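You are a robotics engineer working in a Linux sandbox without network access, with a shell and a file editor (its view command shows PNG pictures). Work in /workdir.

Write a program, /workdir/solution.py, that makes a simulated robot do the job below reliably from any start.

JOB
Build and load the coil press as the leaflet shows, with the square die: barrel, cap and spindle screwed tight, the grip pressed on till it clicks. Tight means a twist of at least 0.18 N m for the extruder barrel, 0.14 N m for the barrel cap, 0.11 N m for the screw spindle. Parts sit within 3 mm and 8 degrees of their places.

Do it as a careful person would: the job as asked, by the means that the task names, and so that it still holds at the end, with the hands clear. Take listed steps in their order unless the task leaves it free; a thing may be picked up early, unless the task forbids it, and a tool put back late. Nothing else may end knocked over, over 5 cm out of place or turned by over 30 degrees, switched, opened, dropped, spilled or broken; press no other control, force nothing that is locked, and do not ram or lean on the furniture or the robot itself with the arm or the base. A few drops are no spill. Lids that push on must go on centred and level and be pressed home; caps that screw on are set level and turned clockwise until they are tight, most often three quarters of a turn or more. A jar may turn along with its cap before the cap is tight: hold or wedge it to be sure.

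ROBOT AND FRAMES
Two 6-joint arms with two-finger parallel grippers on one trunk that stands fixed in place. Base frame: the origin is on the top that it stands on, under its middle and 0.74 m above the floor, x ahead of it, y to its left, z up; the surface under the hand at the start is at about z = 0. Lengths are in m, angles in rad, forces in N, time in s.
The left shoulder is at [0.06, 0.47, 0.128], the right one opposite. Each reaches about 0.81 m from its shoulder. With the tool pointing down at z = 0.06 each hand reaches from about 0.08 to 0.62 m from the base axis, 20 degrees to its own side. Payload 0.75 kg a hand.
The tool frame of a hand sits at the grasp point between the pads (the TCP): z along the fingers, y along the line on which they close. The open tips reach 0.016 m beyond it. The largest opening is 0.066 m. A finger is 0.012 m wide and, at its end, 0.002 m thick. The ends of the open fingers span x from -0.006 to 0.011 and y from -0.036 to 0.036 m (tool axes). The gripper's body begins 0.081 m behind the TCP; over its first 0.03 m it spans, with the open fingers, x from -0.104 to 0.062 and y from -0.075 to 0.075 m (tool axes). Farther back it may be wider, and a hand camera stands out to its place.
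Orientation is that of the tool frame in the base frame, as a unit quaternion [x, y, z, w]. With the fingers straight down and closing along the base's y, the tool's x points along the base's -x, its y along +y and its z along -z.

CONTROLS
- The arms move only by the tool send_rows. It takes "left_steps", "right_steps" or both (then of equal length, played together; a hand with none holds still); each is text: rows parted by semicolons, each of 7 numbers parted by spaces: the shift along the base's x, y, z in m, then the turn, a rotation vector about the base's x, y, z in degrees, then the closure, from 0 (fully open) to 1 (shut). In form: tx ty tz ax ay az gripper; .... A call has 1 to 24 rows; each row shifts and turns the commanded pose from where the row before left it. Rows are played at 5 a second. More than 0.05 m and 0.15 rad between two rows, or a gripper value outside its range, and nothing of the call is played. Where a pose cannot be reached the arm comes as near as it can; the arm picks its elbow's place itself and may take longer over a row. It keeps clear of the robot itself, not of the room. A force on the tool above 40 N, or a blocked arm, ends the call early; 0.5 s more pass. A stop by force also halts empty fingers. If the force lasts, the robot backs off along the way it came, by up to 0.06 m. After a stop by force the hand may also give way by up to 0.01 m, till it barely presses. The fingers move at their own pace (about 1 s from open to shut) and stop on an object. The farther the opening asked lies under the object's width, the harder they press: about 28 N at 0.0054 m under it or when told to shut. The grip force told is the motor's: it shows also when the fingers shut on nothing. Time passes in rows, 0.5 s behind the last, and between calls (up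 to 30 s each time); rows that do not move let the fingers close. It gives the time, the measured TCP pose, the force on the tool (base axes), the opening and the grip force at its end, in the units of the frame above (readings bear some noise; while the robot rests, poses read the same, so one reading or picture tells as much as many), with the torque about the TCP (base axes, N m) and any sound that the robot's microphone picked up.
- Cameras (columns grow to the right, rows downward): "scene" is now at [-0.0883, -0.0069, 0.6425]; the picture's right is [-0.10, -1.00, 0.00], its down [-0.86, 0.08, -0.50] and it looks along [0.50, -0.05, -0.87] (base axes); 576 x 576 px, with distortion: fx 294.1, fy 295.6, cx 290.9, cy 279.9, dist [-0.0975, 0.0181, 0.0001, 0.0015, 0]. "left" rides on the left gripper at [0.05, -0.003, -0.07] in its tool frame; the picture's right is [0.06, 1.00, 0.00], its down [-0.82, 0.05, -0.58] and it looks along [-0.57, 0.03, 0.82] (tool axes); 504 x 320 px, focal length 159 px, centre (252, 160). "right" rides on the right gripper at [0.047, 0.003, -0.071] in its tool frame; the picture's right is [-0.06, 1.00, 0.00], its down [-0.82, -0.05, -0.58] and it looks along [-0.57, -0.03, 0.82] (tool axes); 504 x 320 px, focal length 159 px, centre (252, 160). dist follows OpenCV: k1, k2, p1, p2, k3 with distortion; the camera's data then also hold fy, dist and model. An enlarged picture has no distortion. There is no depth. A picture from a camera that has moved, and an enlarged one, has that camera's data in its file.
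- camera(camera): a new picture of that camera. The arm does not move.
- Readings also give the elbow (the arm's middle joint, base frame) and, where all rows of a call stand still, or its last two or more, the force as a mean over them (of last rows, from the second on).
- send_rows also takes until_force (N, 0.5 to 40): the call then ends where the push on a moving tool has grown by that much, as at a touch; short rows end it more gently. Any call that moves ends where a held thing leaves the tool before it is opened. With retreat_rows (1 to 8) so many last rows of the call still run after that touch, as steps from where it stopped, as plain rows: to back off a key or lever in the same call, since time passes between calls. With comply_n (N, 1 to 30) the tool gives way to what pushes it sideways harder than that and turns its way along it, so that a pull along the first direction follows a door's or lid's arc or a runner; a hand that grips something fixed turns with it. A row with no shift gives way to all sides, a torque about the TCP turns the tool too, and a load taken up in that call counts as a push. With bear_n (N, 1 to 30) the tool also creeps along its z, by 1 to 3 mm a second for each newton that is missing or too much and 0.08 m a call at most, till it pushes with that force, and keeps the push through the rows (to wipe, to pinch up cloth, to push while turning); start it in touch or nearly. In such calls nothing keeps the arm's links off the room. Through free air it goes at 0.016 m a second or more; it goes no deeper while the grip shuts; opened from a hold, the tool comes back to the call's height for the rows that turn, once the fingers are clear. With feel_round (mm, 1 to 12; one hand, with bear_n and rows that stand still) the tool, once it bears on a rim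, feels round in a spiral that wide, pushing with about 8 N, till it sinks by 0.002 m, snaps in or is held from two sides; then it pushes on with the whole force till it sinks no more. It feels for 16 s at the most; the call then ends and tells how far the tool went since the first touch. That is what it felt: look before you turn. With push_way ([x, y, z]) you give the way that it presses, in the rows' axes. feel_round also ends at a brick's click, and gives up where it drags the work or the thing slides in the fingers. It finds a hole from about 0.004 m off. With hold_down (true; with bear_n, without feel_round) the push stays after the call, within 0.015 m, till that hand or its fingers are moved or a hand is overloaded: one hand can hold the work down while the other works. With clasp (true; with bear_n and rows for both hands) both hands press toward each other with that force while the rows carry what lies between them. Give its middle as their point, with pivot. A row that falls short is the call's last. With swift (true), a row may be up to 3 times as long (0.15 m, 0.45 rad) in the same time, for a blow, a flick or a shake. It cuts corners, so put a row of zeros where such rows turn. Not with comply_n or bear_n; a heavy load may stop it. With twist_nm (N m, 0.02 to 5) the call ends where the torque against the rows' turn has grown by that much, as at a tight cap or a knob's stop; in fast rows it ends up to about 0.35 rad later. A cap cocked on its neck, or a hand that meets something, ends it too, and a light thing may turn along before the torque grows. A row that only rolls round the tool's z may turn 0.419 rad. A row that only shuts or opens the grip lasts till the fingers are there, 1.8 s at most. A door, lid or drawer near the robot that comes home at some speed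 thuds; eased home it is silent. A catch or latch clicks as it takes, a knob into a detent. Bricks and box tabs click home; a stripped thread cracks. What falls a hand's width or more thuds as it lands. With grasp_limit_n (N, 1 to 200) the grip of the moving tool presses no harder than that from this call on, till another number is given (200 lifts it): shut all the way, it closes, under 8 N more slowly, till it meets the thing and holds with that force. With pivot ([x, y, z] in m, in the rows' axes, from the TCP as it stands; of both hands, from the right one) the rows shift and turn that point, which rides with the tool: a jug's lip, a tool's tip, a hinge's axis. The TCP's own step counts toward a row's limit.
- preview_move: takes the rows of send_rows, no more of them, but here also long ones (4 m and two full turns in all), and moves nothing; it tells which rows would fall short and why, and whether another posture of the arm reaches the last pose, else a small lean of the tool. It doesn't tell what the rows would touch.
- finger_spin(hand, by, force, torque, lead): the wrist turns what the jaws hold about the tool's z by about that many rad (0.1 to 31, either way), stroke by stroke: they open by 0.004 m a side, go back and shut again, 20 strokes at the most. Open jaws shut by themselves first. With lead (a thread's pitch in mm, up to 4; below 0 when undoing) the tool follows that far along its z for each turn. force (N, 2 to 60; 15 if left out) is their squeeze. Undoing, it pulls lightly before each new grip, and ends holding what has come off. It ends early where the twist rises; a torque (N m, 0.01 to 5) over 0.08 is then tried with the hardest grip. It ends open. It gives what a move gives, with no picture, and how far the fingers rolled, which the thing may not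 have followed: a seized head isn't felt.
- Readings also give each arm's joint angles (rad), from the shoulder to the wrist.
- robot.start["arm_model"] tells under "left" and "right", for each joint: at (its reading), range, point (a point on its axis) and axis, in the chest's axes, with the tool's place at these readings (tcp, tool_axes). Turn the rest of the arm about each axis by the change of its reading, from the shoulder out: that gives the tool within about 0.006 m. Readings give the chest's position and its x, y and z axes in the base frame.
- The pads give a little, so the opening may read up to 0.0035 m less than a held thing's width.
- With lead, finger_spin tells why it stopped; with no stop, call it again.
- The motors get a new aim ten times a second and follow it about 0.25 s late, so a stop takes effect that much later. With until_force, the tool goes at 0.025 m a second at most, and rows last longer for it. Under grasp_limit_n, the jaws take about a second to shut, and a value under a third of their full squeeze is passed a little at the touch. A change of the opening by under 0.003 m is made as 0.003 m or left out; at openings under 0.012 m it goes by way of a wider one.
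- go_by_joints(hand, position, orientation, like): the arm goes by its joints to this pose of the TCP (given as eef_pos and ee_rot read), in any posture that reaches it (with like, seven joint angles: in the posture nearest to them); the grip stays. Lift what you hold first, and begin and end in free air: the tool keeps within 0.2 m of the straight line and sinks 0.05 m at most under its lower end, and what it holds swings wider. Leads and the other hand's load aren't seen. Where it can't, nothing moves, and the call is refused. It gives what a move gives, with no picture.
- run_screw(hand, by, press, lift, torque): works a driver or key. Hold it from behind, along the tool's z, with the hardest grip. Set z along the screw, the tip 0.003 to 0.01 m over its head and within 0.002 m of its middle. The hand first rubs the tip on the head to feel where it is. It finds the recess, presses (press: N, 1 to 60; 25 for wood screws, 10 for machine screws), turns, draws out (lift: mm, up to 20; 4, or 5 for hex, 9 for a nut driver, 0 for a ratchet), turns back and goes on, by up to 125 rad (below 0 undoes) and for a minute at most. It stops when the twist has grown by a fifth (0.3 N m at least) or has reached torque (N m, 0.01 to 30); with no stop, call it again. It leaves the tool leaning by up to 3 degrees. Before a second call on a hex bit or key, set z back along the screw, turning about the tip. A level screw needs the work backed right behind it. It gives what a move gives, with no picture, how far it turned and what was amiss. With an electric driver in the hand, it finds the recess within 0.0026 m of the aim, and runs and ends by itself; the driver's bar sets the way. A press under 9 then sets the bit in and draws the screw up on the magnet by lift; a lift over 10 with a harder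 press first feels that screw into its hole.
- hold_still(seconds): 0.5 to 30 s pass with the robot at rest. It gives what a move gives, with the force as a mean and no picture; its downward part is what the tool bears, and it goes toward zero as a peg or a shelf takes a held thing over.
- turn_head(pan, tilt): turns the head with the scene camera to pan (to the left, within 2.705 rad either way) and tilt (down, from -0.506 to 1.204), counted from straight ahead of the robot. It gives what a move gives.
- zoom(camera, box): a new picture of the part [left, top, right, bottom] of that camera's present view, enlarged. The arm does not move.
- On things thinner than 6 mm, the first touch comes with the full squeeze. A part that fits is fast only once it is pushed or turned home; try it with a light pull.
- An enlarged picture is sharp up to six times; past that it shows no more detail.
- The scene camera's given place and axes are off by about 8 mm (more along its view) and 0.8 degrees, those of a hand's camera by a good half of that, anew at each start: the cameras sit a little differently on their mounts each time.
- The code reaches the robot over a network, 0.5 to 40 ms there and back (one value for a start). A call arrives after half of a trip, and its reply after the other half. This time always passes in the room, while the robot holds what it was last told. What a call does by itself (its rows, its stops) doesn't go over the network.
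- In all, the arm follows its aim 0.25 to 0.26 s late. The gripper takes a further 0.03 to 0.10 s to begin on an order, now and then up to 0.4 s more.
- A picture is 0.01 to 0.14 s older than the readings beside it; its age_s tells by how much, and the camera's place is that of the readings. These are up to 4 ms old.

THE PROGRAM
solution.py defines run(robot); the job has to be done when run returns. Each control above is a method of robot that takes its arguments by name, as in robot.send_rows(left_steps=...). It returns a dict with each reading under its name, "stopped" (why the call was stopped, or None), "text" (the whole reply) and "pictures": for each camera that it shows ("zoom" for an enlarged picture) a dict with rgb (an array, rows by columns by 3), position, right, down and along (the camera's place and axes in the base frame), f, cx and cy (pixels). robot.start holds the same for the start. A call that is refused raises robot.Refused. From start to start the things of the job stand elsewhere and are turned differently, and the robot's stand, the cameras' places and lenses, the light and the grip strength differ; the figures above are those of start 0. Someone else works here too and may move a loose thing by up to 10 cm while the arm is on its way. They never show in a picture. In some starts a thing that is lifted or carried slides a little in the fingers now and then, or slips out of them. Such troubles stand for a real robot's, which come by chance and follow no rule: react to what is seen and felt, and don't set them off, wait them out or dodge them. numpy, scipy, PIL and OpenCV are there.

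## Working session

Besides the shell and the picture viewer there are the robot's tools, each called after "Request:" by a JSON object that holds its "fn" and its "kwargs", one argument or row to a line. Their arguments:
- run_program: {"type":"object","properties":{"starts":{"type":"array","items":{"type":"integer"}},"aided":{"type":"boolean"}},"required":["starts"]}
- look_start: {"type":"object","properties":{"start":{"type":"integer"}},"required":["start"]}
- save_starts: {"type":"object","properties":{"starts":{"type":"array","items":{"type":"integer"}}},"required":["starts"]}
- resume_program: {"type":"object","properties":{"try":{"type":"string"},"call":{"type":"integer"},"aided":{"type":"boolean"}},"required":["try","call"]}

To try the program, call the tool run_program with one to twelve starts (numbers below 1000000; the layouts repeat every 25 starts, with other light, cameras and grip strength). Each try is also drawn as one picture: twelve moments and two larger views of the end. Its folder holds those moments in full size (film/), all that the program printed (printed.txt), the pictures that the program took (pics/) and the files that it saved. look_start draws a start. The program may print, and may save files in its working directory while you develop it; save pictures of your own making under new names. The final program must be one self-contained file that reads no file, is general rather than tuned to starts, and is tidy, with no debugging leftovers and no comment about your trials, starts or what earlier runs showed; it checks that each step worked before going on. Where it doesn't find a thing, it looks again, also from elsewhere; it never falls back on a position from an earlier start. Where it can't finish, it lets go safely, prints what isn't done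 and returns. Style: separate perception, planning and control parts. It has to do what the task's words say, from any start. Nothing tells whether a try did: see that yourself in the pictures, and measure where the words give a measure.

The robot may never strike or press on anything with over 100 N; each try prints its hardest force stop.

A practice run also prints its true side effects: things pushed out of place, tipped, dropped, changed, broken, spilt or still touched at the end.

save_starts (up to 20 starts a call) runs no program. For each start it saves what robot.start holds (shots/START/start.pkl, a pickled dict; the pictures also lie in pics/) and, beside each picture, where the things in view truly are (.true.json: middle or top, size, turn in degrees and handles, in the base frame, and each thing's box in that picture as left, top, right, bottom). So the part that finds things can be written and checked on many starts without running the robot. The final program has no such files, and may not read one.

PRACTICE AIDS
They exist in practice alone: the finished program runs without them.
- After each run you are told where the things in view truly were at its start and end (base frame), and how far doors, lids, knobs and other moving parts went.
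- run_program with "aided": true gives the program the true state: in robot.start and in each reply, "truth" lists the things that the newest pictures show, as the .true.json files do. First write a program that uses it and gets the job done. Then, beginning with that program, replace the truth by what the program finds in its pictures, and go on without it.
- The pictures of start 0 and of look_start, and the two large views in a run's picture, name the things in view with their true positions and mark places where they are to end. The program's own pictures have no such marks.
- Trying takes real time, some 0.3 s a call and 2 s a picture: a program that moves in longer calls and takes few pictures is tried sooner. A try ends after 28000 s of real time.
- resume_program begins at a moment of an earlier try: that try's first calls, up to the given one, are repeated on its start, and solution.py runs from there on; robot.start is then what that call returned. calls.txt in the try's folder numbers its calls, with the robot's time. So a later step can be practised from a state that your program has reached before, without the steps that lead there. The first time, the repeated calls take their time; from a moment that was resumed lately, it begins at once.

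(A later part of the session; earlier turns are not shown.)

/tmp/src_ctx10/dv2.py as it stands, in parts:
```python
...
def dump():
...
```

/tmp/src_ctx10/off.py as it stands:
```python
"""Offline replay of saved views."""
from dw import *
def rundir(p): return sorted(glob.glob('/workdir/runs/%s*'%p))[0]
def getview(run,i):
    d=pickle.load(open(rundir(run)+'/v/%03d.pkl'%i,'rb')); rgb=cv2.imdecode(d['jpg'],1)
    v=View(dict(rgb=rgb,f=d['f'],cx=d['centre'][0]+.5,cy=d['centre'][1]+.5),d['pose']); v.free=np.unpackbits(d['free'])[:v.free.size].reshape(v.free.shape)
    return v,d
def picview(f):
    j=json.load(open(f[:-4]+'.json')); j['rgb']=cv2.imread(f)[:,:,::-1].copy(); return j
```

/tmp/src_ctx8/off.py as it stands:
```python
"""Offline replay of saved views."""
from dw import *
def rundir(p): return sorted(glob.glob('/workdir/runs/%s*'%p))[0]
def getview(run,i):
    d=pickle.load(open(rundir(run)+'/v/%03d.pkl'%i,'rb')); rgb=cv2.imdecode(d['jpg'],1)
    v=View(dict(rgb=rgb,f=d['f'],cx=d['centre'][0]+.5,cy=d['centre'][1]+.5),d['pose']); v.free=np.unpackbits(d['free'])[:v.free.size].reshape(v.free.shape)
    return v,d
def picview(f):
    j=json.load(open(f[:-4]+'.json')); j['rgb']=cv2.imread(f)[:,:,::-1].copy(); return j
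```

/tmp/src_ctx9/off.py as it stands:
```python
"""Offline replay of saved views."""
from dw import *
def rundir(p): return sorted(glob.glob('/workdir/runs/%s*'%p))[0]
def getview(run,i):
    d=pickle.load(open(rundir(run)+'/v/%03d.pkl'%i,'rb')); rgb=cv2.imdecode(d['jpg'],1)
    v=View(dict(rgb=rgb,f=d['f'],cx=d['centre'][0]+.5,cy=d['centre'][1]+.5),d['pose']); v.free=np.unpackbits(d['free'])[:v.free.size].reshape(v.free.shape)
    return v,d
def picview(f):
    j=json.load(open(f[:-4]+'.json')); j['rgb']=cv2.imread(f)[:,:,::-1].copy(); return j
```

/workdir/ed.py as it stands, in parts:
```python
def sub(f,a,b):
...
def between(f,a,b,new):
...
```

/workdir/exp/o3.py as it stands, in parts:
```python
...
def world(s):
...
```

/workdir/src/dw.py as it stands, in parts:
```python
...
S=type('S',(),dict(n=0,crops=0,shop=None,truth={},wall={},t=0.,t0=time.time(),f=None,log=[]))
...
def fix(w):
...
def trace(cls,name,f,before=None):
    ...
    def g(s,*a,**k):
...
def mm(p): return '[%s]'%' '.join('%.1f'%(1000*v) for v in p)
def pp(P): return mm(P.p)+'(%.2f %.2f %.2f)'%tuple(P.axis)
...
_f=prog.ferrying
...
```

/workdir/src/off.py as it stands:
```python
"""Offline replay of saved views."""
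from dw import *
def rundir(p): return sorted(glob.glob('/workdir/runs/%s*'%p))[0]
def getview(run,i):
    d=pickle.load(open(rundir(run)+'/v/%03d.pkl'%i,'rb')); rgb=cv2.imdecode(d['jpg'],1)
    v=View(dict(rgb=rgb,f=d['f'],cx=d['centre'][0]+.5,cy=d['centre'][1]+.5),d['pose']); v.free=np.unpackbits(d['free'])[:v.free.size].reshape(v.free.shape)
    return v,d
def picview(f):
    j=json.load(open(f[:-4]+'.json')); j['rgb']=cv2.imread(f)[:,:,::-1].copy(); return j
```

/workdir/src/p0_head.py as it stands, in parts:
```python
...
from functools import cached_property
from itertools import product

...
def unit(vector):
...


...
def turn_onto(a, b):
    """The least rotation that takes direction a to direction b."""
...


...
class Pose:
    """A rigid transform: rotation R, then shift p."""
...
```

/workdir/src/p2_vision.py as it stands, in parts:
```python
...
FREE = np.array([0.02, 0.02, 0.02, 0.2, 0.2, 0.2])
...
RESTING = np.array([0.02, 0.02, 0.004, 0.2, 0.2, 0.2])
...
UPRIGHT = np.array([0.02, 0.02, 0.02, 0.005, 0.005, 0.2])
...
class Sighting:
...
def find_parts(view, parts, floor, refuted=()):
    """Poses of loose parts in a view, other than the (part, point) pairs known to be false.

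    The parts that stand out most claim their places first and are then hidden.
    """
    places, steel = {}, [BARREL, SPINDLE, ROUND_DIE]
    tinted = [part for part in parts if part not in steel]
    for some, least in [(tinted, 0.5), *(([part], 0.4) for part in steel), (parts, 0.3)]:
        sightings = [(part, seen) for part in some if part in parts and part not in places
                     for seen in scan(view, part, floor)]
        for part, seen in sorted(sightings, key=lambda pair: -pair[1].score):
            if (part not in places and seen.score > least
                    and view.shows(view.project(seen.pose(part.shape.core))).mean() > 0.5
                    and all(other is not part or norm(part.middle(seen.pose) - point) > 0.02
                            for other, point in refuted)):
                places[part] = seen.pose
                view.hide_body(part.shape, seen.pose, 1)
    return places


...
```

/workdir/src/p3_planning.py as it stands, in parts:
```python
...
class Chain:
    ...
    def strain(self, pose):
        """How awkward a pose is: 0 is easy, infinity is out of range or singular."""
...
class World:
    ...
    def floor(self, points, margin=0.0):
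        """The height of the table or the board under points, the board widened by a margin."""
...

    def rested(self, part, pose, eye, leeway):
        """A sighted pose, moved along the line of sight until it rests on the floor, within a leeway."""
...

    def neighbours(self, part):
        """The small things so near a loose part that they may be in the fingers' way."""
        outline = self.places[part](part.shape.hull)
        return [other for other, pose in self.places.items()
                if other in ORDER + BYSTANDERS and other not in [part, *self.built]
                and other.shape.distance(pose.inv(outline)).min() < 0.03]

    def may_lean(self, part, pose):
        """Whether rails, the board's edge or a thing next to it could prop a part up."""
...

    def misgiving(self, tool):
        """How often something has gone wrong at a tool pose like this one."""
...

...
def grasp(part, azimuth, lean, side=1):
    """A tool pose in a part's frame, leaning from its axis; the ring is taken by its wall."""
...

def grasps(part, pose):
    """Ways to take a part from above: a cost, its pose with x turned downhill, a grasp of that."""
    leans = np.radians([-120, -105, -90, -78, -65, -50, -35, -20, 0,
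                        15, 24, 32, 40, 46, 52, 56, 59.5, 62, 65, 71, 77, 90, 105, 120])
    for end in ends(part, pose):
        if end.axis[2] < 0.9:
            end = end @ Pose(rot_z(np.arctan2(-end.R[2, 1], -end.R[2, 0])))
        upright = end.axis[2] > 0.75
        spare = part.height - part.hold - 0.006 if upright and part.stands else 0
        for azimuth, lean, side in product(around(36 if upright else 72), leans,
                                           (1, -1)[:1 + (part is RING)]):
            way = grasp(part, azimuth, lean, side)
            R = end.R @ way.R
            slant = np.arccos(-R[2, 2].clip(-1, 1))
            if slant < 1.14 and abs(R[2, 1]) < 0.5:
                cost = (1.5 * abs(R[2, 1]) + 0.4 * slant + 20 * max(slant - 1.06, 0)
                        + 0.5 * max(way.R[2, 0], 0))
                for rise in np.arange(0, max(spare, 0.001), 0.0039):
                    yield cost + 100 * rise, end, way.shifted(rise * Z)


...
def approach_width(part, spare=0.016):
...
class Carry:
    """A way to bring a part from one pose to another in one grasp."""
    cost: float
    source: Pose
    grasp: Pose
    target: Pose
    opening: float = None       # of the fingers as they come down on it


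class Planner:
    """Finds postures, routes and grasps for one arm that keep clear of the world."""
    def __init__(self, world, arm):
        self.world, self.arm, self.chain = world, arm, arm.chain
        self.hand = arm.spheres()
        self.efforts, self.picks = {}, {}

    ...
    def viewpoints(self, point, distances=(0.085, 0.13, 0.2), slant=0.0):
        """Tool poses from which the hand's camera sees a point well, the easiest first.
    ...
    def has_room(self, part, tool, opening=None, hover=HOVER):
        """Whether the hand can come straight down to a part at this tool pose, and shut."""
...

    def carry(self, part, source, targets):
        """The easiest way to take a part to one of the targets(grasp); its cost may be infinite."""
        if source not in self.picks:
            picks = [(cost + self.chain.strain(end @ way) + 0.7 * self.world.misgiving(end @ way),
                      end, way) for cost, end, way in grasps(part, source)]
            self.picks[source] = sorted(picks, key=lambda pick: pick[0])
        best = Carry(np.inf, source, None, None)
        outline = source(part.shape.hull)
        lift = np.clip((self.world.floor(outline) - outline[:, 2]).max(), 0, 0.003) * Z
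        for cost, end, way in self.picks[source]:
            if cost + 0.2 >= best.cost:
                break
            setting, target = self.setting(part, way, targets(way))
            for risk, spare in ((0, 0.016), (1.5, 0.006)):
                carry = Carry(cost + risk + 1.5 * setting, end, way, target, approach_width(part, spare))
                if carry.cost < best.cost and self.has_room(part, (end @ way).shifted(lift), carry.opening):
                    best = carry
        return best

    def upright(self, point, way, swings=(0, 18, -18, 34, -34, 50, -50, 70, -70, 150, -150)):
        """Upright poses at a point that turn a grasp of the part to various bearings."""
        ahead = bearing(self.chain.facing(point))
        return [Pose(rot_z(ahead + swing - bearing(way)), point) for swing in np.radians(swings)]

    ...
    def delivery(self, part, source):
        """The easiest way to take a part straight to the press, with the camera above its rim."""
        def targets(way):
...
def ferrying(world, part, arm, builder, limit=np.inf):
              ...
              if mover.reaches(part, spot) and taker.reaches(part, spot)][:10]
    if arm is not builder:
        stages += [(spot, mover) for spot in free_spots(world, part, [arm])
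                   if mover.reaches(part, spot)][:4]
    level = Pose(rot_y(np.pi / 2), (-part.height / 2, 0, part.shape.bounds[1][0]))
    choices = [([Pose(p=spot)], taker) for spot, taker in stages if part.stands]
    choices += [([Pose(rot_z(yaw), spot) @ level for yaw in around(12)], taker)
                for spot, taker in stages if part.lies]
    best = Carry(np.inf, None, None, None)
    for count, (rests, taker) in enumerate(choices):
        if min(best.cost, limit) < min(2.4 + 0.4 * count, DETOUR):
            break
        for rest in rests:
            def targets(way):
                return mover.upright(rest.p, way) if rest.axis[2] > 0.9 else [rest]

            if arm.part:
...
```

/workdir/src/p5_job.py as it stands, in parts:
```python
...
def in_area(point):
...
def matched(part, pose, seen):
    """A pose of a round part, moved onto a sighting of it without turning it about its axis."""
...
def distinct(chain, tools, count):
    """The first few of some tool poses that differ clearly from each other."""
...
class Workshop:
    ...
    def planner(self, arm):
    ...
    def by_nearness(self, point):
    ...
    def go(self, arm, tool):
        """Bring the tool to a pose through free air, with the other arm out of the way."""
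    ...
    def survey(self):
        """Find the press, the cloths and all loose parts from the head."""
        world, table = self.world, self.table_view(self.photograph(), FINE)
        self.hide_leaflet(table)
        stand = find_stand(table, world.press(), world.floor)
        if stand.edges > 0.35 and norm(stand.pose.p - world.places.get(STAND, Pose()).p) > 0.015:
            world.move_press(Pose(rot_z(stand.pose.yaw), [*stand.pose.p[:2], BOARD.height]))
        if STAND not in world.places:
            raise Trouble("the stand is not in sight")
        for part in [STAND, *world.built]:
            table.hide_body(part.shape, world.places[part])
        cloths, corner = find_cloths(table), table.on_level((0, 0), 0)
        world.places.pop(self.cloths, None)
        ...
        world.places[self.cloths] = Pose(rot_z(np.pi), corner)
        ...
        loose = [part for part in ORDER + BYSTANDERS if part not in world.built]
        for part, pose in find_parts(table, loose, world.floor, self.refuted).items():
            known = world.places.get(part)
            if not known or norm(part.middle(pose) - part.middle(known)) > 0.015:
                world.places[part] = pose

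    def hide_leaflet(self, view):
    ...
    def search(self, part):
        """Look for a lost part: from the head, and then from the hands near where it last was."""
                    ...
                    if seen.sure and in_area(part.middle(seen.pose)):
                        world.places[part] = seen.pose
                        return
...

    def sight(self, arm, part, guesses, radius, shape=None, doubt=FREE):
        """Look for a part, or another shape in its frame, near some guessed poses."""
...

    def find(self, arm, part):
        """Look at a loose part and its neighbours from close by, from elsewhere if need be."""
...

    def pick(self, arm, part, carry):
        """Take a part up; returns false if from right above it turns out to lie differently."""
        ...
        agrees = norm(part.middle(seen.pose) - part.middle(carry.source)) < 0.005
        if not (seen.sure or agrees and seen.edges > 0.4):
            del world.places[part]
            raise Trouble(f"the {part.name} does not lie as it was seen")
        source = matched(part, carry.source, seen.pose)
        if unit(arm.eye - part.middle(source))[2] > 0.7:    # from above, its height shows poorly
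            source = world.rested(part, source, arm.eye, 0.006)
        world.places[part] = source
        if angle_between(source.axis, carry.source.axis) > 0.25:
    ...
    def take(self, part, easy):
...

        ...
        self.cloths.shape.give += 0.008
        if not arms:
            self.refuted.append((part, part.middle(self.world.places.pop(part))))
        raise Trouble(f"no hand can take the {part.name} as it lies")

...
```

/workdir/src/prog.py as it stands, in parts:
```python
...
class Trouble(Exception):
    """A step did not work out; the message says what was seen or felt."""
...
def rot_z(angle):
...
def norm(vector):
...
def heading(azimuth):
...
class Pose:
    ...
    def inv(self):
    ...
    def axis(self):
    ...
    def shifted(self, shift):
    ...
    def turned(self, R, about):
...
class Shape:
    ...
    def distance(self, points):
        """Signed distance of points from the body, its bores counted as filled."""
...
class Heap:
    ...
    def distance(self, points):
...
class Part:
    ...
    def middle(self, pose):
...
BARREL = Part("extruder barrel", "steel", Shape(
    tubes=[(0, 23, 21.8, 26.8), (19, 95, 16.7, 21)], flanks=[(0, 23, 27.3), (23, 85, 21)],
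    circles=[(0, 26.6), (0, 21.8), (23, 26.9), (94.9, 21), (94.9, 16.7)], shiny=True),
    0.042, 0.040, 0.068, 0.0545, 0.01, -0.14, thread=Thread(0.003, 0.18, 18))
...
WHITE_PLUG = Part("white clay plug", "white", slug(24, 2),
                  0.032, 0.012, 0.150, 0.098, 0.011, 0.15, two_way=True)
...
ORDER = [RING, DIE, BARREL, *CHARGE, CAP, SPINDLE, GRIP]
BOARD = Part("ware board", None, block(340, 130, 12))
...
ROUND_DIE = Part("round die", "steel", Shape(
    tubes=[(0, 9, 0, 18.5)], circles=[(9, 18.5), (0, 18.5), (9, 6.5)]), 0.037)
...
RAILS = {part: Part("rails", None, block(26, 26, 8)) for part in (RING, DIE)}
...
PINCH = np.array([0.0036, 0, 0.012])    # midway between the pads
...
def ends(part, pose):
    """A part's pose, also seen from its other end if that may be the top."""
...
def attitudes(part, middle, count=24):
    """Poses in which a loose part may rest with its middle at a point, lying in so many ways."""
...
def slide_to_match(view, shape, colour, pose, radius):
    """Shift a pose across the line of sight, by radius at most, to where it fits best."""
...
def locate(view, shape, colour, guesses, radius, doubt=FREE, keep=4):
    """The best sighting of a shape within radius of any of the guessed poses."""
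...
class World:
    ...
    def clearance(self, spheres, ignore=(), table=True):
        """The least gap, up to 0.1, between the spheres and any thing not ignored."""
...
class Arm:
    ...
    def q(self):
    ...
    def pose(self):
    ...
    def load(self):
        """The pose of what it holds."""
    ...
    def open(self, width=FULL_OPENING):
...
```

```bash
cd /workdir && cat > exp/s4.py <<'E'
import sys; sys.path.insert(0,'/workdir/src')
from off import *
for i in (41,47,52):
    v,d=getview('060_start309',i); p=d['part']
    sl=sorted((slide_to_match(v,p.shape,p.colour,g,.03) for g in d['guesses']),key=lambda m:-m[0])
    print(i,d['doubt'])
    for s,P in sl[:12]:
        r=locate(v,p.shape,p.colour,[P],0,d['doubt']); r2=locate(v,p.shape,p.colour,[P],0,FREE)
        print('  %.2f'%s,pp(P),'->',pp(r.pose),'e%.2f s%.2f'%(r.edges,r.score),' free e%.2f'%r2.edges)
E
OMP_NUM_THREADS=1 python exp/s4.py | head -28
```

```text
41 [0.02 0.02 0.02 0.2  0.2  0.2 ]
  0.57 [367.9 88.0 -7.3](-0.29 -0.29 0.91) -> [365.2 86.8 -6.0](-0.11 -0.23 0.97) e0.52 s0.44  free e0.52
  0.54 [361.9 83.7 -9.9](0.00 0.00 1.00) -> [364.9 84.8 -6.5](-0.08 -0.06 1.00) e0.49 s0.40  free e0.49
  0.54 [361.5 90.4 -8.1](-0.00 -0.41 0.91) -> [360.9 87.1 -4.1](0.10 -0.26 0.96) e0.49 s0.40  free e0.49
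  0.45 [368.6 83.7 -8.1](-0.41 0.00 0.91) -> [366.5 85.6 -14.5](-0.23 -0.06 0.97) e0.48 s0.41  free e0.48
  0.43 [355.7 89.4 -8.9](0.29 -0.29 0.91) -> [359.0 88.4 -14.3](0.16 -0.22 0.96) e0.42 s0.36  free e0.42
  0.43 [359.8 79.8 -8.5](0.29 0.29 0.91) -> [362.2 80.6 -10.3](0.15 0.23 0.96) e0.45 s0.37  free e0.45
  0.43 [363.7 78.8 -8.1](0.00 0.41 0.91) -> [362.6 79.7 -9.4](0.12 0.34 0.93) e0.45 s0.38  free e0.45
  0.41 [357.7 84.6 -8.1](0.41 0.00 0.91) -> [361.0 84.3 -11.4](0.22 0.04 0.98) e0.46 s0.40  free e0.46
  0.37 [367.5 78.4 -8.9](-0.29 0.29 0.91) -> [367.7 83.2 -12.8](-0.29 0.03 0.96) e0.45 s0.39  free e0.45
  0.35 [346.6 84.1 0.9](1.00 0.00 0.00) -> [345.9 85.0 3.0](0.99 -0.01 -0.13) e0.46 s0.27  free e0.46
  0.32 [373.2 77.7 2.5](-0.87 0.50 0.00) -> [374.2 75.4 12.3](-0.84 0.52 -0.16) e0.37 s0.34  free e0.37
  0.30 [347.8 81.9 1.7](0.97 0.26 0.00) -> [347.5 83.2 -3.1](0.97 0.25 -0.05) e0.35 s0.29  free e0.35
47 [0.02 0.02 0.02 0.2  0.2  0.2 ]
  0.57 [368.3 88.1 -5.8](-0.29 -0.29 0.91) -> [365.6 85.5 -5.9](-0.13 -0.18 0.98) e0.53 s0.46  free e0.53
  0.55 [363.1 82.4 -8.9](0.00 0.00 1.00) -> [363.3 81.7 -6.1](-0.01 0.01 1.00) e0.56 s0.45  free e0.56
  0.54 [361.5 90.9 -6.6](-0.00 -0.41 0.91) -> [360.3 90.1 -11.6](0.10 -0.31 0.95) e0.48 s0.38  free e0.48
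  0.45 [356.2 89.5 -7.5](0.29 -0.29 0.91) -> [359.1 88.8 -14.8](0.18 -0.23 0.96) e0.43 s0.37  free e0.43
  0.44 [368.2 83.8 -7.0](-0.41 0.00 0.91) -> [366.8 85.8 -12.6](-0.25 -0.08 0.97) e0.50 s0.43  free e0.50
  0.42 [364.7 78.4 -6.6](0.00 0.41 0.91) -> [363.3 80.2 -8.6](0.08 0.28 0.96) e0.45 s0.38  free e0.45
  0.40 [360.7 80.3 -6.6](0.29 0.29 0.91) -> [363.0 80.5 -8.6](0.10 0.27 0.96) e0.45 s0.40  free e0.45
  0.40 [357.6 85.1 -6.6](0.41 0.00 0.91) -> [361.0 84.5 -11.7](0.23 0.04 0.97) e0.47 s0.39  free e0.47
  0.37 [365.8 80.3 -7.4](-0.29 0.29 0.91) -> [362.3 84.5 -23.8](-0.01 0.13 0.99) e0.48 s0.39  free e0.48
  0.33 [346.9 85.1 2.7](1.00 0.00 0.00) -> [345.8 84.4 5.0](0.99 0.01 -0.11) e0.41 s0.31  free e0.41
  0.30 [373.6 77.8 3.9](-0.87 0.50 0.00) -> [373.9 78.0 1.8](-0.87 0.48 -0.13) e0.36 s0.31  free e0.36
  0.30 [369.4 72.5 3.5](-0.50 0.87 0.00) -> [369.9 73.9 -4.6](-0.52 0.85 -0.06) e0.31 s0.29  free e0.31
52 [0.02 0.02 0.02 0.2  0.2  0.2 ]
  0.58 [367.9 88.5 -5.9](-0.29 -0.29 0.91) -> [366.0 88.3 -4.8](-0.14 -0.31 0.94) e0.53 s0.47  free e0.53
```

```bash
cd /workdir && cat > exp/s5.py <<'E'
import sys; sys.path.insert(0,'/workdir/src')
from off import *
for rd in sorted(glob.glob('/workdir/runs/%s*'%sys.argv[1])):
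  T={}
  for l in open(rd+'/trace.txt'):
    a=l.split()
    if len(a)>3 and a[2][0]=='c' and a[2][1:].isdigit(): T[int(a[2][1:])]=l
  seenp={}
  for f in sorted(glob.glob(rd+'/v/*.pkl')):
    i=int(f[-7:-4])
    d=pickle.load(open(f,'rb'))
    if len(d['guesses'])<9 or d['radius']<.03 or d['shape'] is not d['part'].shape or d['result'].edges>=.7: continue
    seenp[d['part']]=seenp.get(d['part'],0)+1
    if seenp[d['part']]>3: continue
    v,d=getview(os.path.basename(rd),i); p=d['part']; t=time.time(); o=d['result']; dbt=FREE if d['doubt'] is None else d['doubt']
    o=locate(v,p.shape,p.colour,d['guesses'],.03,dbt)
    m=p.middle(d['guesses'][0]); sight=m-v.pose.p
    rs=[locate(v,p.shape,p.colour,[g.shifted(s*sight) for g in d['guesses']],.03,dbt,keep=6) for s in (-.09,.09)]
    r=max(rs,key=lambda s:s.score)
    print(rd[-12:],i,p.name[-10:],'old e%.2f s%.2f'%(o.edges,o.score),'t%.0f'%np.degrees(np.arccos(abs(o.pose.axis[2]))),'new e%.2f s%.2f'%(r.edges,r.score),'t%.0f'%np.degrees(np.arccos(abs(r.pose.axis[2]))),'moved %.0f'%(1000*norm(p.middle(r.pose)-p.middle(o.pose))),'%.0fs'%(time.time()-t),T[i].split()[-1] if 'TRUE' in T[i] else '')
E
(OMP_NUM_THREADS=1 python exp/s5.py 060 > /tmp/a1 &  OMP_NUM_THREADS=1 python exp/s5.py 055 > /tmp/a2; wait; cat /tmp/a1 /tmp/a2)
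```

```text
(no output)
```

```bash
cd /workdir && sed -i "s/d\['shape'\] is not d\['part'\].shape/d['shape'].screen/" exp/s5.py && (OMP_NUM_THREADS=1 python exp/s5.py 060 > /tmp/a1 &  OMP_NUM_THREADS=1 python exp/s5.py 055 > /tmp/a2; wait; cat /tmp/a1 /tmp/a2)
```

```text
060_start244 72  clay plug old e0.45 s0.16 t23 new e0.71 s0.26 t1 moved 3 1s t0
060_start244 109 ew spindle old e0.47 s0.44 t81 new e0.46 s0.45 t70 moved 14 11s t81
060_start244 110 ew spindle old e0.50 s0.49 t85 new e0.50 s0.49 t85 moved 0 18s t81
060_start244 117 ew spindle old e0.57 s0.45 t86 new e0.56 s0.51 t88 moved 18 19s t81
060_start244 143  hand grip old e0.69 s0.58 t12 new e0.73 s0.64 t1 moved 1 1s t0
060_start301 28 der barrel old e0.64 s0.62 t84 new e0.60 s0.57 t81 moved 16 6s t97
060_start301 32 der barrel old e0.65 s0.64 t83 new e0.66 s0.63 t85 moved 11 8s t95
060_start301 95 ew spindle old e0.67 s0.58 t68 new e0.66 s0.59 t71 moved 3 17s t69
060_start301 99 ew spindle old e0.56 s0.54 t82 new e0.56 s0.49 t84 moved 11 10s t81
060_start301 116  hand grip old e0.62 s0.57 t41 new e0.63 s0.55 t11 moved 7 1s t0
060_start309 29 der barrel old e0.60 s0.56 t83 new e0.71 s0.65 t84 moved 12 6s t97
060_start309 41  clay plug old e0.52 s0.44 t15 new e0.87 s0.75 t28 moved 13 1s t29
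060_start309 44  clay plug old e0.54 s0.43 t14 new e0.87 s0.74 t28 moved 12 1s t29
060_start309 47  clay plug old e0.56 s0.46 t1 new e0.87 s0.77 t28 moved 12 1s t29
060_start309 129  clay plug old e0.41 s0.28 t28 new e0.61 s0.47 t86 moved 11 1s t90
060_start324 32 der barrel old e0.55 s0.49 t80 new e0.52 s0.43 t83 moved 16 5s t104
060_start324 82 ew spindle old e0.51 s0.46 t87 new e0.53 s0.54 t78 moved 8 14s t81
060_start324 88 ew spindle old e0.59 s0.60 t82 new e0.57 s0.59 t82 moved 1 12s t81
060_start324 104  hand grip old e0.69 s0.69 t1 new e0.66 s0.65 t40 moved 4 1s t0
060_start324 107  hand grip old e0.67 s0.64 t1 new e0.47 s0.46 t21 moved 18 1s t0
060_start326 29 der barrel old e0.56 s0.50 t80 new e0.65 s0.63 t82 moved 4 6s t97
060_start326 91 ew spindle old e0.53 s0.51 t74 new e0.53 s0.51 t74 moved 0 12s t69
060_start326 96 ew spindle old e0.55 s0.55 t82 new e0.53 s0.49 t75 moved 21 10s t81
060_start326 109  hand grip old e0.63 s0.61 t5 new e0.71 s0.66 t7 moved 1 0s t0
060_start326 114  hand grip old e0.67 s0.63 t28 new e0.66 s0.63 t27 moved 1 0s t0
060_start335 93 ew spindle old e0.59 s0.57 t79 new e0.48 s0.49 t79 moved 20 11s t81
060_start335 101 ew spindle old e0.36 s0.37 t81 new e0.37 s0.38 t86 moved 11 14s t0
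060_start335 102 ew spindle old e0.35 s0.37 t85 new e0.38 s0.37 t77 moved 15 20s t0
060_start337 58 der piston old e0.66 s0.62 t2 new e0.63 s0.57 t7 moved 2 1s t0
060_start337 62 der piston old e0.69 s0.62 t22 new e0.69 s0.62 t22 moved 0 1s t0
060_start337 85 ew spindle old e0.61 s0.45 t79 new e0.56 s0.50 t80 moved 2 18s t81
060_start337 90 ew spindle old e0.56 s0.54 t81 new e0.56 s0.54 t81 moved 0 19s t81
060_start337 108  hand grip old e0.65 s0.61 t4 new e0.64 s0.61 t3 moved 0 1s t0
060_start339 31 der barrel old e0.64 s0.53 t85 new e0.49 s0.43 t86 moved 34 7s t95
060_start339 33 der barrel old e0.64 s0.53 t85 new e0.50 s0.45 t86 moved 33 7s t95
060_start339 35 der barrel old e0.66 s0.54 t85 new e0.53 s0.48 t87 moved 31 7s t95
060_start342 110 ew spindle old e0.64 s0.61 t79 new e0.63 s0.59 t79 moved 1 14s t81
060_start342 114 ew spindle old e0.57 s0.57 t82 new e0.52 s0.50 t73 moved 14 13s t81
060_start342 130  hand grip old e0.57 s0.55 t31 new e0.68 s0.60 t2 moved 11 1s t0
060_start356 87 ew spindle old e0.62 s0.61 t84 new e0.62 s0.61 t84 moved 0 12s t96
060_start356 91 ew spindle old e0.69 s0.62 t81 new e0.68 s0.61 t81 moved 0 12s t98
060_start356 113  hand grip old e0.61 s0.54 t23 new e0.61 s0.55 t24 moved 0 0s t0
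060_start365 49 der barrel old e0.66 s0.61 t84 new e0.53 s0.47 t76 moved 26 5s t95
060_start365 95 ew spindle old e0.59 s0.54 t84 new e0.58 s0.49 t82 moved 3 15s t81
055_start223 30 der barrel old e0.68 s0.65 t80 new e0.65 s0.64 t88 moved 2 5s t95
055_start223 86 ew spindle old e0.50 s0.50 t78 new e0.67 s0.58 t80 moved 20 11s t81
055_start223 90 ew spindle old e0.63 s0.61 t81 new e0.64 s0.62 t82 moved 1 13s t81
055_start223 107  hand grip old e0.68 s0.64 t12 new e0.69 s0.66 t13 moved 0 0s t0
055_start224 29 der barrel old e0.66 s0.56 t76 new e0.66 s0.56 t75 moved 0 5s t104
055_start224 80 der piston old e0.55 s0.43 t27 new e0.51 s0.53 t9 moved 5 1s t0
055_start224 82 der piston old e0.37 s0.36 t18 new e0.48 s0.43 t2 moved 22 1s t0
055_start224 83 der piston old e0.38 s0.35 t85 new e0.41 s0.34 t22 moved 11 1s t0
055_start224 97 ew spindle old e0.52 s0.51 t77 new e0.50 s0.50 t84 moved 16 12s t81
055_start224 104 ew spindle old e0.56 s0.54 t82 new e0.56 s0.52 t82 moved 1 12s t81
055_start224 121  hand grip old e0.65 s0.58 t37 new e0.65 s0.58 t37 moved 0 1s t0
055_start224 123  hand grip old e0.64 s0.57 t37 new e0.64 s0.61 t38 moved 4 1s t0
055_start224 125  hand grip old e0.69 s0.67 t2 new e0.69 s0.67 t2 moved 0 1s t0
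055_start227 33 der barrel old e0.67 s0.65 t82 new e0.67 s0.65 t83 moved 1 8s t95
055_start227 91 ew spindle old e0.61 s0.57 t74 new e0.56 s0.53 t72 moved 3 20s t71
055_start227 96 ew spindle old e0.65 s0.62 t81 new e0.65 s0.63 t81 moved 1 17s t81
055_start227 114  hand grip old e0.64 s0.57 t3 new e0.65 s0.58 t19 moved 2 1s t0
055_start229 93 ew spindle old e0.53 s0.51 t89 new e0.50 s0.48 t82 moved 8 20s t81
055_start230 91 ew spindle old e0.70 s0.61 t81 new e0.70 s0.61 t80 moved 1 14s t81
055_start230 109  hand grip old e0.47 s0.41 t27 new e0.70 s0.65 t20 moved 2 1s t0
055_start230 110  hand grip old e0.64 s0.61 t22 new e0.72 s0.71 t25 moved 2 0s t0
055_start233 30 der barrel old e0.47 s0.41 t85 new e0.70 s0.67 t86 moved 19 7s t86
055_start233 31 der barrel old e0.69 s0.66 t86 new e0.69 s0.67 t86 moved 0 8s t86
055_start233 76 ew spindle old e0.57 s0.51 t81 new e0.55 s0.52 t76 moved 14 18s t81
055_start235 86 ew spindle old e0.61 s0.62 t80 new e0.53 s0.53 t90 moved 4 20s t81
055_start235 95 ew spindle old e0.67 s0.62 t81 new e0.66 s0.62 t80 moved 0 19s t81
055_start235 109  hand grip old e0.67 s0.66 t27 new e0.67 s0.66 t29 moved 0 0s t0
055_start235 112  hand grip old e0.69 s0.67 t17 new e0.84 s0.84 t1 moved 8 1s t0
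055_start235 115  hand grip old e0.68 s0.67 t43 new e0.76 s0.67 t1 moved 5 1s t0
055_start238 88  hand grip old e0.59 s0.54 t9 new e0.64 s0.57 t20 moved 2 1s t0
055_start239 93 ew spindle old e0.53 s0.53 t77 new e0.57 s0.56 t71 moved 7 13s t81
055_start239 96 ew spindle old e0.30 s0.16 t73 new e0.22 s0.23 t88 moved 89 15s t81
055_start239 97 ew spindle old e0.20 s0.15 t89 new e0.34 s0.32 t86 moved 64 18s t81
055_start240 91 ew spindle old e0.65 s0.61 t83 new e0.62 s0.59 t90 moved 19 17s t81
055_start240 106  hand grip old e0.65 s0.58 t15 new e0.73 s0.67 t18 moved 3 1s t18
055_start242 92 ew spindle old e0.55 s0.48 t78 new e0.53 s0.48 t78 moved 0 15s t81
055_start242 97 ew spindle old e0.67 s0.65 t79 new e0.67 s0.65 t79 moved 0 12s t81
055_start242 101 ew spindle old e0.45 s0.50 t85 new e0.46 s0.46 t82 moved 5 10s t81
055_start242 116  hand grip old e0.48 s0.48 t18 new e0.63 s0.60 t27 moved 13 0s t0
055_start244 56  clay plug old e0.44 s0.16 t23 new e0.71 s0.26 t1 moved 3 1s t0
```

```bash
cd /workdir && cat > exp/s6.py <<'E'
import sys; sys.path.insert(0,'/workdir/src')
from off import *
from collections import defaultdict
D=defaultdict(list)
for rd in sorted(glob.glob('/workdir/runs/05[45]*')+glob.glob('/workdir/runs/060*')):
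  for f in sorted(glob.glob(rd+'/v/*.pkl')):
    d=pickle.load(open(f,'rb'))
    if d['radius']==.012 and d['part'] is not STAND: D[d['part'].name].append((round(d['result'].edges,2),rd[-3:]+':'+f[-7:-4]))
for k,v in D.items(): print(k,len(v),sorted(v)[:7])
E
OMP_NUM_THREADS=1 python exp/s6.py
```

```text
extruder barrel 22 [(0.29, '309:015'), (0.35, '167:018'), (0.39, '167:027'), (0.41, '342:015'), (0.53, '216:015'), (0.55, '242:015'), (0.56, '167:015')]
barrel cap 5 [(0.83, '216:055'), (0.84, '324:056'), (0.86, '224:057'), (0.87, '224:070'), (0.9, '167:066')]
wooden block 26 [(0.0, '356:088'), (0.56, '227:075'), (0.75, '224:098'), (0.8, '180:130'), (0.8, '181:092'), (0.8, '216:097'), (0.8, '242:076')]
screw spindle 6 [(0.5, '242:077'), (0.57, '167:091'), (0.61, '216:069'), (0.67, '342:090'), (0.68, '365:083'), (0.74, '240:080')]
black hand grip 4 [(0.69, '181:065'), (0.69, '211:090'), (0.83, '220:082'), (0.87, '218:085')]
round die 43 [(0.22, '309:130'), (0.23, '309:082'), (0.23, '309:094'), (0.24, '309:080'), (0.24, '309:104'), (0.25, '309:078'), (0.25, '309:090')]
white clay plug 5 [(0.77, '337:044'), (0.78, '335:052'), (0.79, '218:048'), (0.82, '185:067'), (0.83, '212:045')]
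strap die 4 [(0.89, '223:031'), (0.91, '188:031'), (0.92, '238:031'), (0.93, '324:018')]
extruder piston 3 [(0.81, '216:056'), (0.82, '224:052'), (0.82, '324:051')]
```

```bash
cd /workdir && cat exp/o3.py | head -40; cat > exp/s7.py <<'E'
import glob,re,json,numpy as np
for rd in sorted(glob.glob('/workdir/runs/05[345]*')+glob.glob('/workdir/runs/060*')):
    s=int(rd.split('start')[1])%25; T={t['name']:t for t in json.load(open(f'/workdir/shots/{s}/pics/000_scene.true.json'))['things']}
    st=np.array(T['extruder stand']['centre']); cur=None; done=True; out=[]
    for l in open(rd+'/trace.txt'):
        if '=====' in l: cur=l.split('===== ')[1].split(' wall')[0]; done=False
        if ' shut ' in l: done=True
        m=re.search(r'TRUE mid-stand \[(\S+) (\S+) (\S+)\] y(\S+) t(\S+)',l)
        if m and not done and cur[-12:] in l and cur in T:
            p=np.array([float(m[1]),float(m[2])])/1000+st[:2]; d=p-T[cur]['centre'][:2]
            if np.hypot(*d)>.012: out.append('%s %.0f dyaw %.0f z%s t%s/%s'%(cur.split()[-1],1000*np.hypot(*d),(float(m[4])-T[cur]['yaw']+180)%360-180,m[3],m[5],T[cur].get('tilt'))); done=True
    if out: print(rd[-3:],out,end='; ')
E
python exp/s7.py
```

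```text
import sys; sys.path.insert(0,'/workdir/src')
from off import *
from dw import _f
w=pickle.load(open(rundir('050_start135')+'/ck_setup.pkl','rb')); fix(w); L,R=w.arms
for a in w.arms: a.chain.shoulder=np.array([.06,.47*np.sign(a.chain.shoulder[1]),.128])
S.quiet=True
def world(s):
    f=glob.glob('/workdir/shots/%d/pics/*scene*.true.json'%s)[0]
    t=json.load(open(f)); t=t['things'] if isinstance(t,dict) else t
    d={x['name']:x for x in t}; W=World(); w.world=W; W.places[MAST]=Pose()
    def P(n,z=None):
        x=d[n]; c=np.array(x.get('centre') or x['top']); return Pose(rot_z(np.radians(x['yaw'])),[*c[:2],z])
    flip=s in(8,13)
    W.places[BOARD]=Pose(rot_z(np.pi/2),(0.19,-.025,0) if flip else (.51,-.075,0))
    if 'coil press leaflet' in d: W.places[LEAFLET]=P('coil press leaflet',0)
    W.places[STAND]=P('extruder stand',.012)
    for p in CHARGE+[CAP,GRIP]:
        if p.name in d: q=P(p.name,0); W.places[p]=q.shifted(W.floor(q.p)*Z)
    for p in (ROUND_DIE,STRAP_DIE):
        if p.name in d: W.places[p]=P(p.name,.018)
    cov=np.zeros((260,375),np.uint8)
    for x in t:
        if 'corners' in x:
            c=np.array(x['corners']+x['own_corners'])[:,:2]; px=(np.array(AREA[1])-c)/.0032
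            cv2.fillConvexPoly(cov,cv2.convexHull(px[:,::-1].astype(np.int32)),1)
    if cov.any(): W.places[Part('cloths',None,Heap(cov,.0032))]=Pose(rot_z(np.pi),[*AREA[1],0])
    return W,d
def test(W,p):
    t0=time.time()
    c=[Planner(W,a).delivery(p,W.places[p]).cost for a in w.arms]
    a=w.by_nearness(W.places[p].p)[0]
    fc=_f(W,p,a,w.builder,c[a is R]+.5).cost if min(c)>2.1 else 0
    return '%.1f/%.1f%s'%(*c,' F%.1f'%fc if fc else '')+(' %.0fs'%(time.time()-t0) if time.time()-t0>10 else '')
if __name__=='__main__':
  for s in map(int,sys.argv[1:]):
    W,d=world(s); st=W.places[STAND]; out=[]
    for p in CHARGE+[CAP,SPINDLE,GRIP]:
        W.built=ORDER[:ORDER.index(p)]; W.move_press(st)
        if p is SPINDLE and p.name in d:
            r=[]
194 ['barrel 26 dyaw -83 z25.0 t95/95']; 197 ['piston 84 dyaw 0 z10.0 t0/0']; 181 ['piston 87 dyaw 0 z10.0 t0/0']; 188 ['barrel 26 dyaw -82 z25.0 t95/95']; 211 ['barrel 239 dyaw -151 z13.0 t95/95']; 216 ['barrel 27 dyaw 83 z25.0 t95/95', 'plug 71 dyaw -2 z12.0 t0/0']; 218 ['barrel 26 dyaw -83 z25.0 t95/95']; 220 ['barrel 20 dyaw 83 z25.0 t95/95', 'piston 57 dyaw 0 z10.0 t0/0']; 221 ['barrel 27 dyaw -83 z25.0 t95/95']; 235 ['grip 14 dyaw 0 z10.0 t0/0']; 238 ['barrel 25 dyaw -82 z25.0 t95/95']; 244 ['barrel 26 dyaw -83 z25.0 t95/95']; 244 ['barrel 24 dyaw -82 z25.0 t95/95']; 339 ['barrel 88 dyaw -127 z13.0 t95/90']; 
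```

```bash
cd /workdir && cat > /tmp/e.py <<'E'
from ed import *
sub('p3_planning.py','''        spare = part.height - part.hold - 0.006 if upright and part.stands else 0
''','''        spare = part.height - part.hold - 0.006 if upright and part.stands else 0
        rises = np.arange(0, 0.04, 0.013) if part is BARREL else np.arange(0, max(spare, 0.001), 0.0039)
''')
sub('p3_planning.py','for rise in np.arange(0, max(spare, 0.001), 0.0039):','for rise in rises:')
between('p3_planning.py','    def carry(self, part, source, targets):','    def upright(self, point','''    def picks(self, part, source):
        """The grasps of a part that the hand has room for, as carries with no target, easiest first."""
        outline = source(part.shape.hull)
        lift = np.clip((self.world.floor(outline) - outline[:, 2]).max(), 0, 0.003) * Z
        options = [Carry(cost + self.chain.strain(end @ way) + 0.7 * self.world.misgiving(end @ way), end, way)
                   for cost, end, way in grasps(part, source)]
        tight = [replace(pick, cost=pick.cost + 1.5, opening=approach_width(part, 0.006)) for pick in options]
        for pick in sorted(options + tight, key=lambda pick: pick.cost):
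            tool = (pick.source @ pick.grasp).shifted(lift)
            if pick.cost < np.inf and self.has_room(part, tool, pick.opening):
                yield replace(pick, opening=pick.opening or approach_width(part))

    def carry(self, part, source, targets):
        """The easiest way to take a part to one of the targets(grasp); its cost may be infinite."""
        self.known[source], picks = tee(self.known.get(source) or self.picks(part, source))
        best = Carry(np.inf)
        for pick in picks:
            if pick.cost + 0.2 >= best.cost:
                break
            setting, target = self.setting(part, pick.grasp, targets(pick.grasp))
            best = min(best, replace(pick, cost=pick.cost + 1.5 * setting, target=target),
                       key=lambda carry: carry.cost)
        return best

''')
sub('p3_planning.py','self.efforts, self.picks = {}, {}','self.efforts, self.known = {}, {}       # what has been worked out already')
sub('p3_planning.py','''    source: Pose
    grasp: Pose
    target: Pose
''','''    source: Pose = None
    grasp: Pose = None
    target: Pose = None
''')
sub('p3_planning.py','best = Carry(np.inf, None, None, None)','best = Carry(np.inf)')
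sub('p0_head.py','from itertools import product','from itertools import product, tee')
E
PYTHONPATH=. python /tmp/e.py && python build.py && cat > exp/s8.py <<'E'
import sys; sys.path.insert(0,'/workdir/src')
from off import *
from dw import _f
S.quiet=True
w=pickle.load(open(rundir('060_start339')+'/ck_2.pkl','rb')); fix(w); L,R=w.arms; W=w.world
for name,P in (('orig',W.places[BARREL]),('moved',Pose(turn_onto(Z,unit([.89,.45,-.08])),(.2776,-.2764,.0286)))):
  W.places[BARREL]=P
  for a in (R,L):
    t=time.time(); c=Planner(W,a).delivery(BARREL,P); t1=time.time(); f=_f(W,BARREL,a,R)
    print(name,a.hand,'%.1f %.1fs'%(c.cost,t1-t),'ferry %.1f %.1fs'%(f.cost,time.time()-t1), [ (mm(x.grasp(PINCH)),np.round((x.source@x.grasp).axis,2)) for x in (c,f) if x.grasp])
w=pickle.load(open(rundir('060_start309')+'/ck_4.pkl','rb')); fix(w); L,R=w.arms; W=w.world; W.places.pop(ROUND_DIE)
P=Pose(turn_onto(Z,unit([1,.03,0])),(.3505,-.0221,.016)); W.places[WHITE_PLUG]=P
for a in (R,L):
    t=time.time(); c=Planner(W,a).delivery(WHITE_PLUG,P); t1=time.time(); f=_f(W,WHITE_PLUG,a,R)
    print(a.hand,'%.1f %.1fs'%(c.cost,t1-t),'ferry %.1f %.1fs'%(f.cost,time.time()-t1))
E
cd /workdir; OMP_NUM_THREADS=1 python exp/s8.py; rm -f trace.txt
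```

```text
orig right 1.4 1.2s ferry 2.4 7.3s [('[0.0 0.0 48.3]', array([-0.58,  0.26, -0.77])), ('[0.0 0.0 47.4]', array([-0.02,  0.01, -1.  ]))]
orig left inf 0.1s ferry inf 0.4s []
moved right 5.9 1.7s ferry 6.1 13.8s [('[0.0 0.0 87.4]', array([-0.68, -0.03, -0.73])), ('[0.0 0.0 75.6]', array([-0.29,  0.41, -0.86]))]
moved left inf 0.1s ferry inf 0.4s []
right inf 0.9s ferry 1.9 5.4s
left 5.9 0.7s ferry 7.9 4.8s
```

```bash
cd /workdir && cat > exp/s9.py <<'E'
import sys; sys.path.insert(0,'/workdir/src')
from off import *
from dw import _f
S.quiet=True
rng=np.random.default_rng(int(sys.argv[1])); cks=sorted(glob.glob('/workdir/runs/055*/ck_[0-8].pkl')+glob.glob('/workdir/runs/060*/ck_[0-8].pkl'))
from collections import Counter
C=Counter(); bad=[]; t00=time.time()
while time.time()-t00<float(sys.argv[2]):
    f=cks[rng.integers(len(cks))]; w=pickle.load(open(f,'rb')); fix(w); W=w.world; p=ORDER[len(W.built)]
    if p not in W.places: continue
    if p in RAILS and rng.random()<.5: continue
    P0=W.places[p]; m=p.middle(P0); low=P0(p.shape.hull)[:,2].min()
    for k in range(30):
        P=P0.turned(rot_z(rng.uniform(-3.14,3.14)),m).shifted(rng.uniform(.05,.1)*heading(rng.uniform(0,6.28)))
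        if p.stands and abs(P.axis[2])>.6: P=Pose(p=p.middle(P)-Z*p.height/2)
        h=P(p.shape.hull); fl=W.floor(h)
        if fl.max()!=fl.min(): continue
        P=P.shifted((fl.max()-h[:,2].min())*Z); h=P(p.shape.hull)
        if W.clearance(np.column_stack([h,0*h[:,0]]),[p,BOARD],False)>.004 and in_area(p.middle(P)) and P.p[0]<.72 and min(norm((P.p-a.chain.shoulder)[:2]) for a in w.arms)>.16: break
    else: continue
    W.places[p]=P; res='none'
    for a in w.by_nearness(P.p):
        pl=Planner(W,a)
        if pl.delivery(p,P).cost<np.inf: res='ok'; break
        if next(pl.picks(p,P),None) is None: continue
        if _f(W,p,a,w.builder).cost<np.inf: res='ok'; break
        res='noferry'
    C[res]+=1
    if res!='ok':
        h=P(p.shape.hull); sp=np.column_stack([h,0*h[:,0]])
        near=[(o.name[-8:],int(1000*(o.shape.distance(q.inv(h)).min()))) for o,q in W.places.items() if o is not p and o is not BOARD and o.shape.distance(q.inv(h)).min()<.05]
        print(f[-17:],p.name[-8:],res,pp(P),near,flush=True); bad.append((f,P))
print(C); pickle.dump(bad,open('/workdir/exp/bad%s.pkl'%sys.argv[1],'wb'))
E
(OMP_NUM_THREADS=1 python exp/s9.py 1 420 > /tmp/a1 &  OMP_NUM_THREADS=1 python exp/s9.py 2 420 > /tmp/a2; wait; cat /tmp/a1 /tmp/a2); rm -f trace.txt
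```

```text
start224/ck_4.pkl lay plug none [704.1 26.5 16.6](-0.12 0.99 -0.03) []
Counter({'ok': 154, 'none': 1})
start365/ck_4.pkl lay plug none [717.5 99.3 0.0](0.00 0.00 1.00) [('stand', 25)]
start324/ck_4.pkl lay plug none [692.8 52.0 15.9](-0.32 -0.95 0.03) []
start240/ck_4.pkl lay plug none [699.7 11.1 0.0](0.00 0.00 1.00) []
start365/ck_4.pkl lay plug none [712.5 -38.5 0.0](0.00 0.00 1.00) []
start342/ck_5.pkl r piston none [718.6 17.5 0.0](0.00 0.00 1.00) []
start235/ck_3.pkl lay plug none [663.9 -61.6 0.0](0.00 0.00 1.00) []
start235/ck_3.pkl lay plug none [680.9 -32.2 0.0](0.00 0.00 1.00) []
Counter({'ok': 130, 'none': 7})
```

```bash
cd /workdir && cat > /tmp/e.py <<'E'
from ed import *
between('p5_job.py','    def find(self, arm, part):','    def pick(self, arm, part, carry):','''    def recognise(self, arm, part, middle):
        """The pose of a loose part near a point, whichever way it rests; None if it is not seen."""
        guesses, seen = attitudes(part, middle, 24 if part.stands else 72), Sighting(None)
        for farther, doubt in ((0, RESTING), (0, FREE), (-0.09, FREE), (0.09, FREE))[part.stands:]:
            if not seen.sure or part.stands and seen.edges < 0.7:
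                shifted = [guess.shifted(farther * (middle - arm.eye)) for guess in guesses]
                seen = max(seen, self.sight(arm, part, shifted, 0.03, doubt=doubt),
                           key=lambda seen: (seen.sure, seen.score))
        if not (seen.sure and in_area(part.middle(seen.pose))):
            return None
        pose = max(ends(part, seen.pose), key=lambda end: end.axis[2])
        if part.stands and 0.5 < pose.axis[2] < 0.994:      # a tilt shows poorly from above
            guess = pose.turned(turn_onto(pose.axis, Z), part.middle(pose))
            upright = self.sight(arm, part, [guess], 0.005, doubt=UPRIGHT)
            leeway = 0.1 if seen.edges > 0.65 else 0.2
            if upright.edges > seen.edges - (leeway if self.world.may_lean(part, pose) else 0.3):
                pose = upright.pose
        self.last_seen[part] = part.middle(pose)
        return self.world.rested(part, matched(part, pose, pose), arm.eye, 0.002)

    def find(self, arm, part):
        """Look at a loose part and its neighbours from close by, from elsewhere if need be."""
        places = self.world.places
        middle = part.middle(places[part])
        self.last_seen.setdefault(part, middle)
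        arm.open()
        for tool in distinct(arm.chain, self.planner(arm).viewpoints(middle), 2):
            self.go(arm, tool)
            if pose := self.recognise(arm, part, middle):
                places[part] = pose
                for other in self.world.neighbours(part, 0.03):
                    seen = self.sight(arm, other, [places[other]], 0.012)
                    if seen.sure:
                        places[other] = self.world.rested(other, seen.pose, arm.eye, 0.002)
                    elif other in self.world.neighbours(part, -0.004):
                        self.forget(other)
                return
            self.world.mishaps.append(tool)
        self.forget(part)
        raise Trouble(f"the {part.name} is not where it was seen")

    def forget(self, part):
        """Note that a part is not at its supposed place."""
        self.refuted.append((part, part.middle(self.world.places.pop(part))))

''')
sub('p5_job.py','''        if not (seen.sure or agrees and seen.edges > 0.4):
            del world.places[part]
            raise Trouble(f"the {part.name} does not lie as it was seen")
''','''        if not (seen.sure or agrees and seen.edges > 0.4):
            del world.places[part]
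            if pose := self.recognise(arm, part, part.middle(carry.source)):
                world.places[part] = pose
                return False
            raise Trouble(f"the {part.name} does not lie as it was seen")
''')
sub('p5_job.py','''        if not arms:
            self.refuted.append((part, part.middle(self.world.places.pop(part))))
''','''        if not arms:
            self.forget(part)
''')
sub('p3_planning.py','''    def neighbours(self, part):
        """The small things so near a loose part that they may be in the fingers' way."""''','''    def neighbours(self, part, gap):
        """The small things that are less than a gap away from a loose part."""''')
sub('p3_planning.py','.min() < 0.03]','.min() < gap]')
sub('p5_job.py','''        for part, pose in find_parts(table, loose, world.floor, self.refuted).items():
            known = world.places.get(part)
            if not known or norm(part.middle(pose) - part.middle(known)) > 0.015:
                world.places[part] = pose
''','''        for part, seen in find_parts(table, loose, world.floor, self.refuted).items():
            known = world.places.get(part)
            if not known or seen.score > 0.45 and norm(part.middle(seen.pose) - part.middle(known)) > 0.015:
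                world.places[part] = seen.pose
''')
sub('p2_vision.py','"""Poses of loose parts in a view, other','"""Sightings of loose parts in a view, other')
sub('p2_vision.py','places[part] = seen.pose','places[part] = seen')
E
PYTHONPATH=. python /tmp/e.py && sed -i '/^def find_parts/,/^def find_flat/{s/places, steel = {}/found, steel = {}/;s/not in places/not in found/;s/places\[part\] = seen/found[part] = seen/;s/return places/return found/}' src/p2_vision.py && python build.py && grep -n ">>" runs/060_start{244,342,335,365}/trace.txt | grep -v "is in place\|turns no more" | cut -d: -f1,3- | cut -c15-130
```

```text
244/trace.txt:#123 t286 >> The square die stayed on the rim.
244/trace.txt:#132 t302 >> Trouble: the square die sat awry in the fingers.
244/trace.txt:#155 t339 >> The square die stayed on the rim.
244/trace.txt:#164 t355 >> Trouble: the square die sat awry in the fingers.
244/trace.txt:#185 t390 >> The square die stayed on the rim.
244/trace.txt:#194 t408 >> Trouble: the square die sat awry in the fingers.
244/trace.txt:#673 t1341 >> The screw spindle stayed on the rim.
244/trace.txt:#701 t1396 >> The screw spindle is not in its seat.
244/trace.txt:#711 t1431 >> Trouble: the screw spindle is not where it was seen.
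244/trace.txt:#856 t1746 >> The black hand grip stayed on the rim.
244/trace.txt:#869 t1765 >> The black hand grip stayed on the rim.
244/trace.txt:#892 t1810 >> The coil press is built and loaded.
342/trace.txt:#120 t284 >> The square die stayed on the rim.
342/trace.txt:#132 t303 >> The square die stayed on the rim.
342/trace.txt:#145 t323 >> The square die stayed on the rim.
342/trace.txt:#342 t719 >> Trouble: the white clay plug does not lie as it was seen.
342/trace.txt:#818 t1827 >> The coil press is built and loaded.
335/trace.txt:#284 t584 >> The terracotta clay plug stayed on the rim.
335/trace.txt:#293 t602 >> Trouble: the terracotta clay plug sat awry in the fingers.
335/trace.txt:#581 t1194 >> The screw spindle is not in its seat.
335/trace.txt:#590 t1225 >> Trouble: the screw spindle is not where it was seen.
335/trace.txt:#720 t1544 >> The coil press is built and loaded.
365/trace.txt:#119 t300 >> The sealing ring stayed on the rim.
365/trace.txt:#121 t304 >> Trouble: the sealing ring slipped out of the fingers.
365/trace.txt:#126 t313 >> The sealing ring is not in its seat.
365/trace.txt:#784 t1605 >> The coil press is built and loaded.
```

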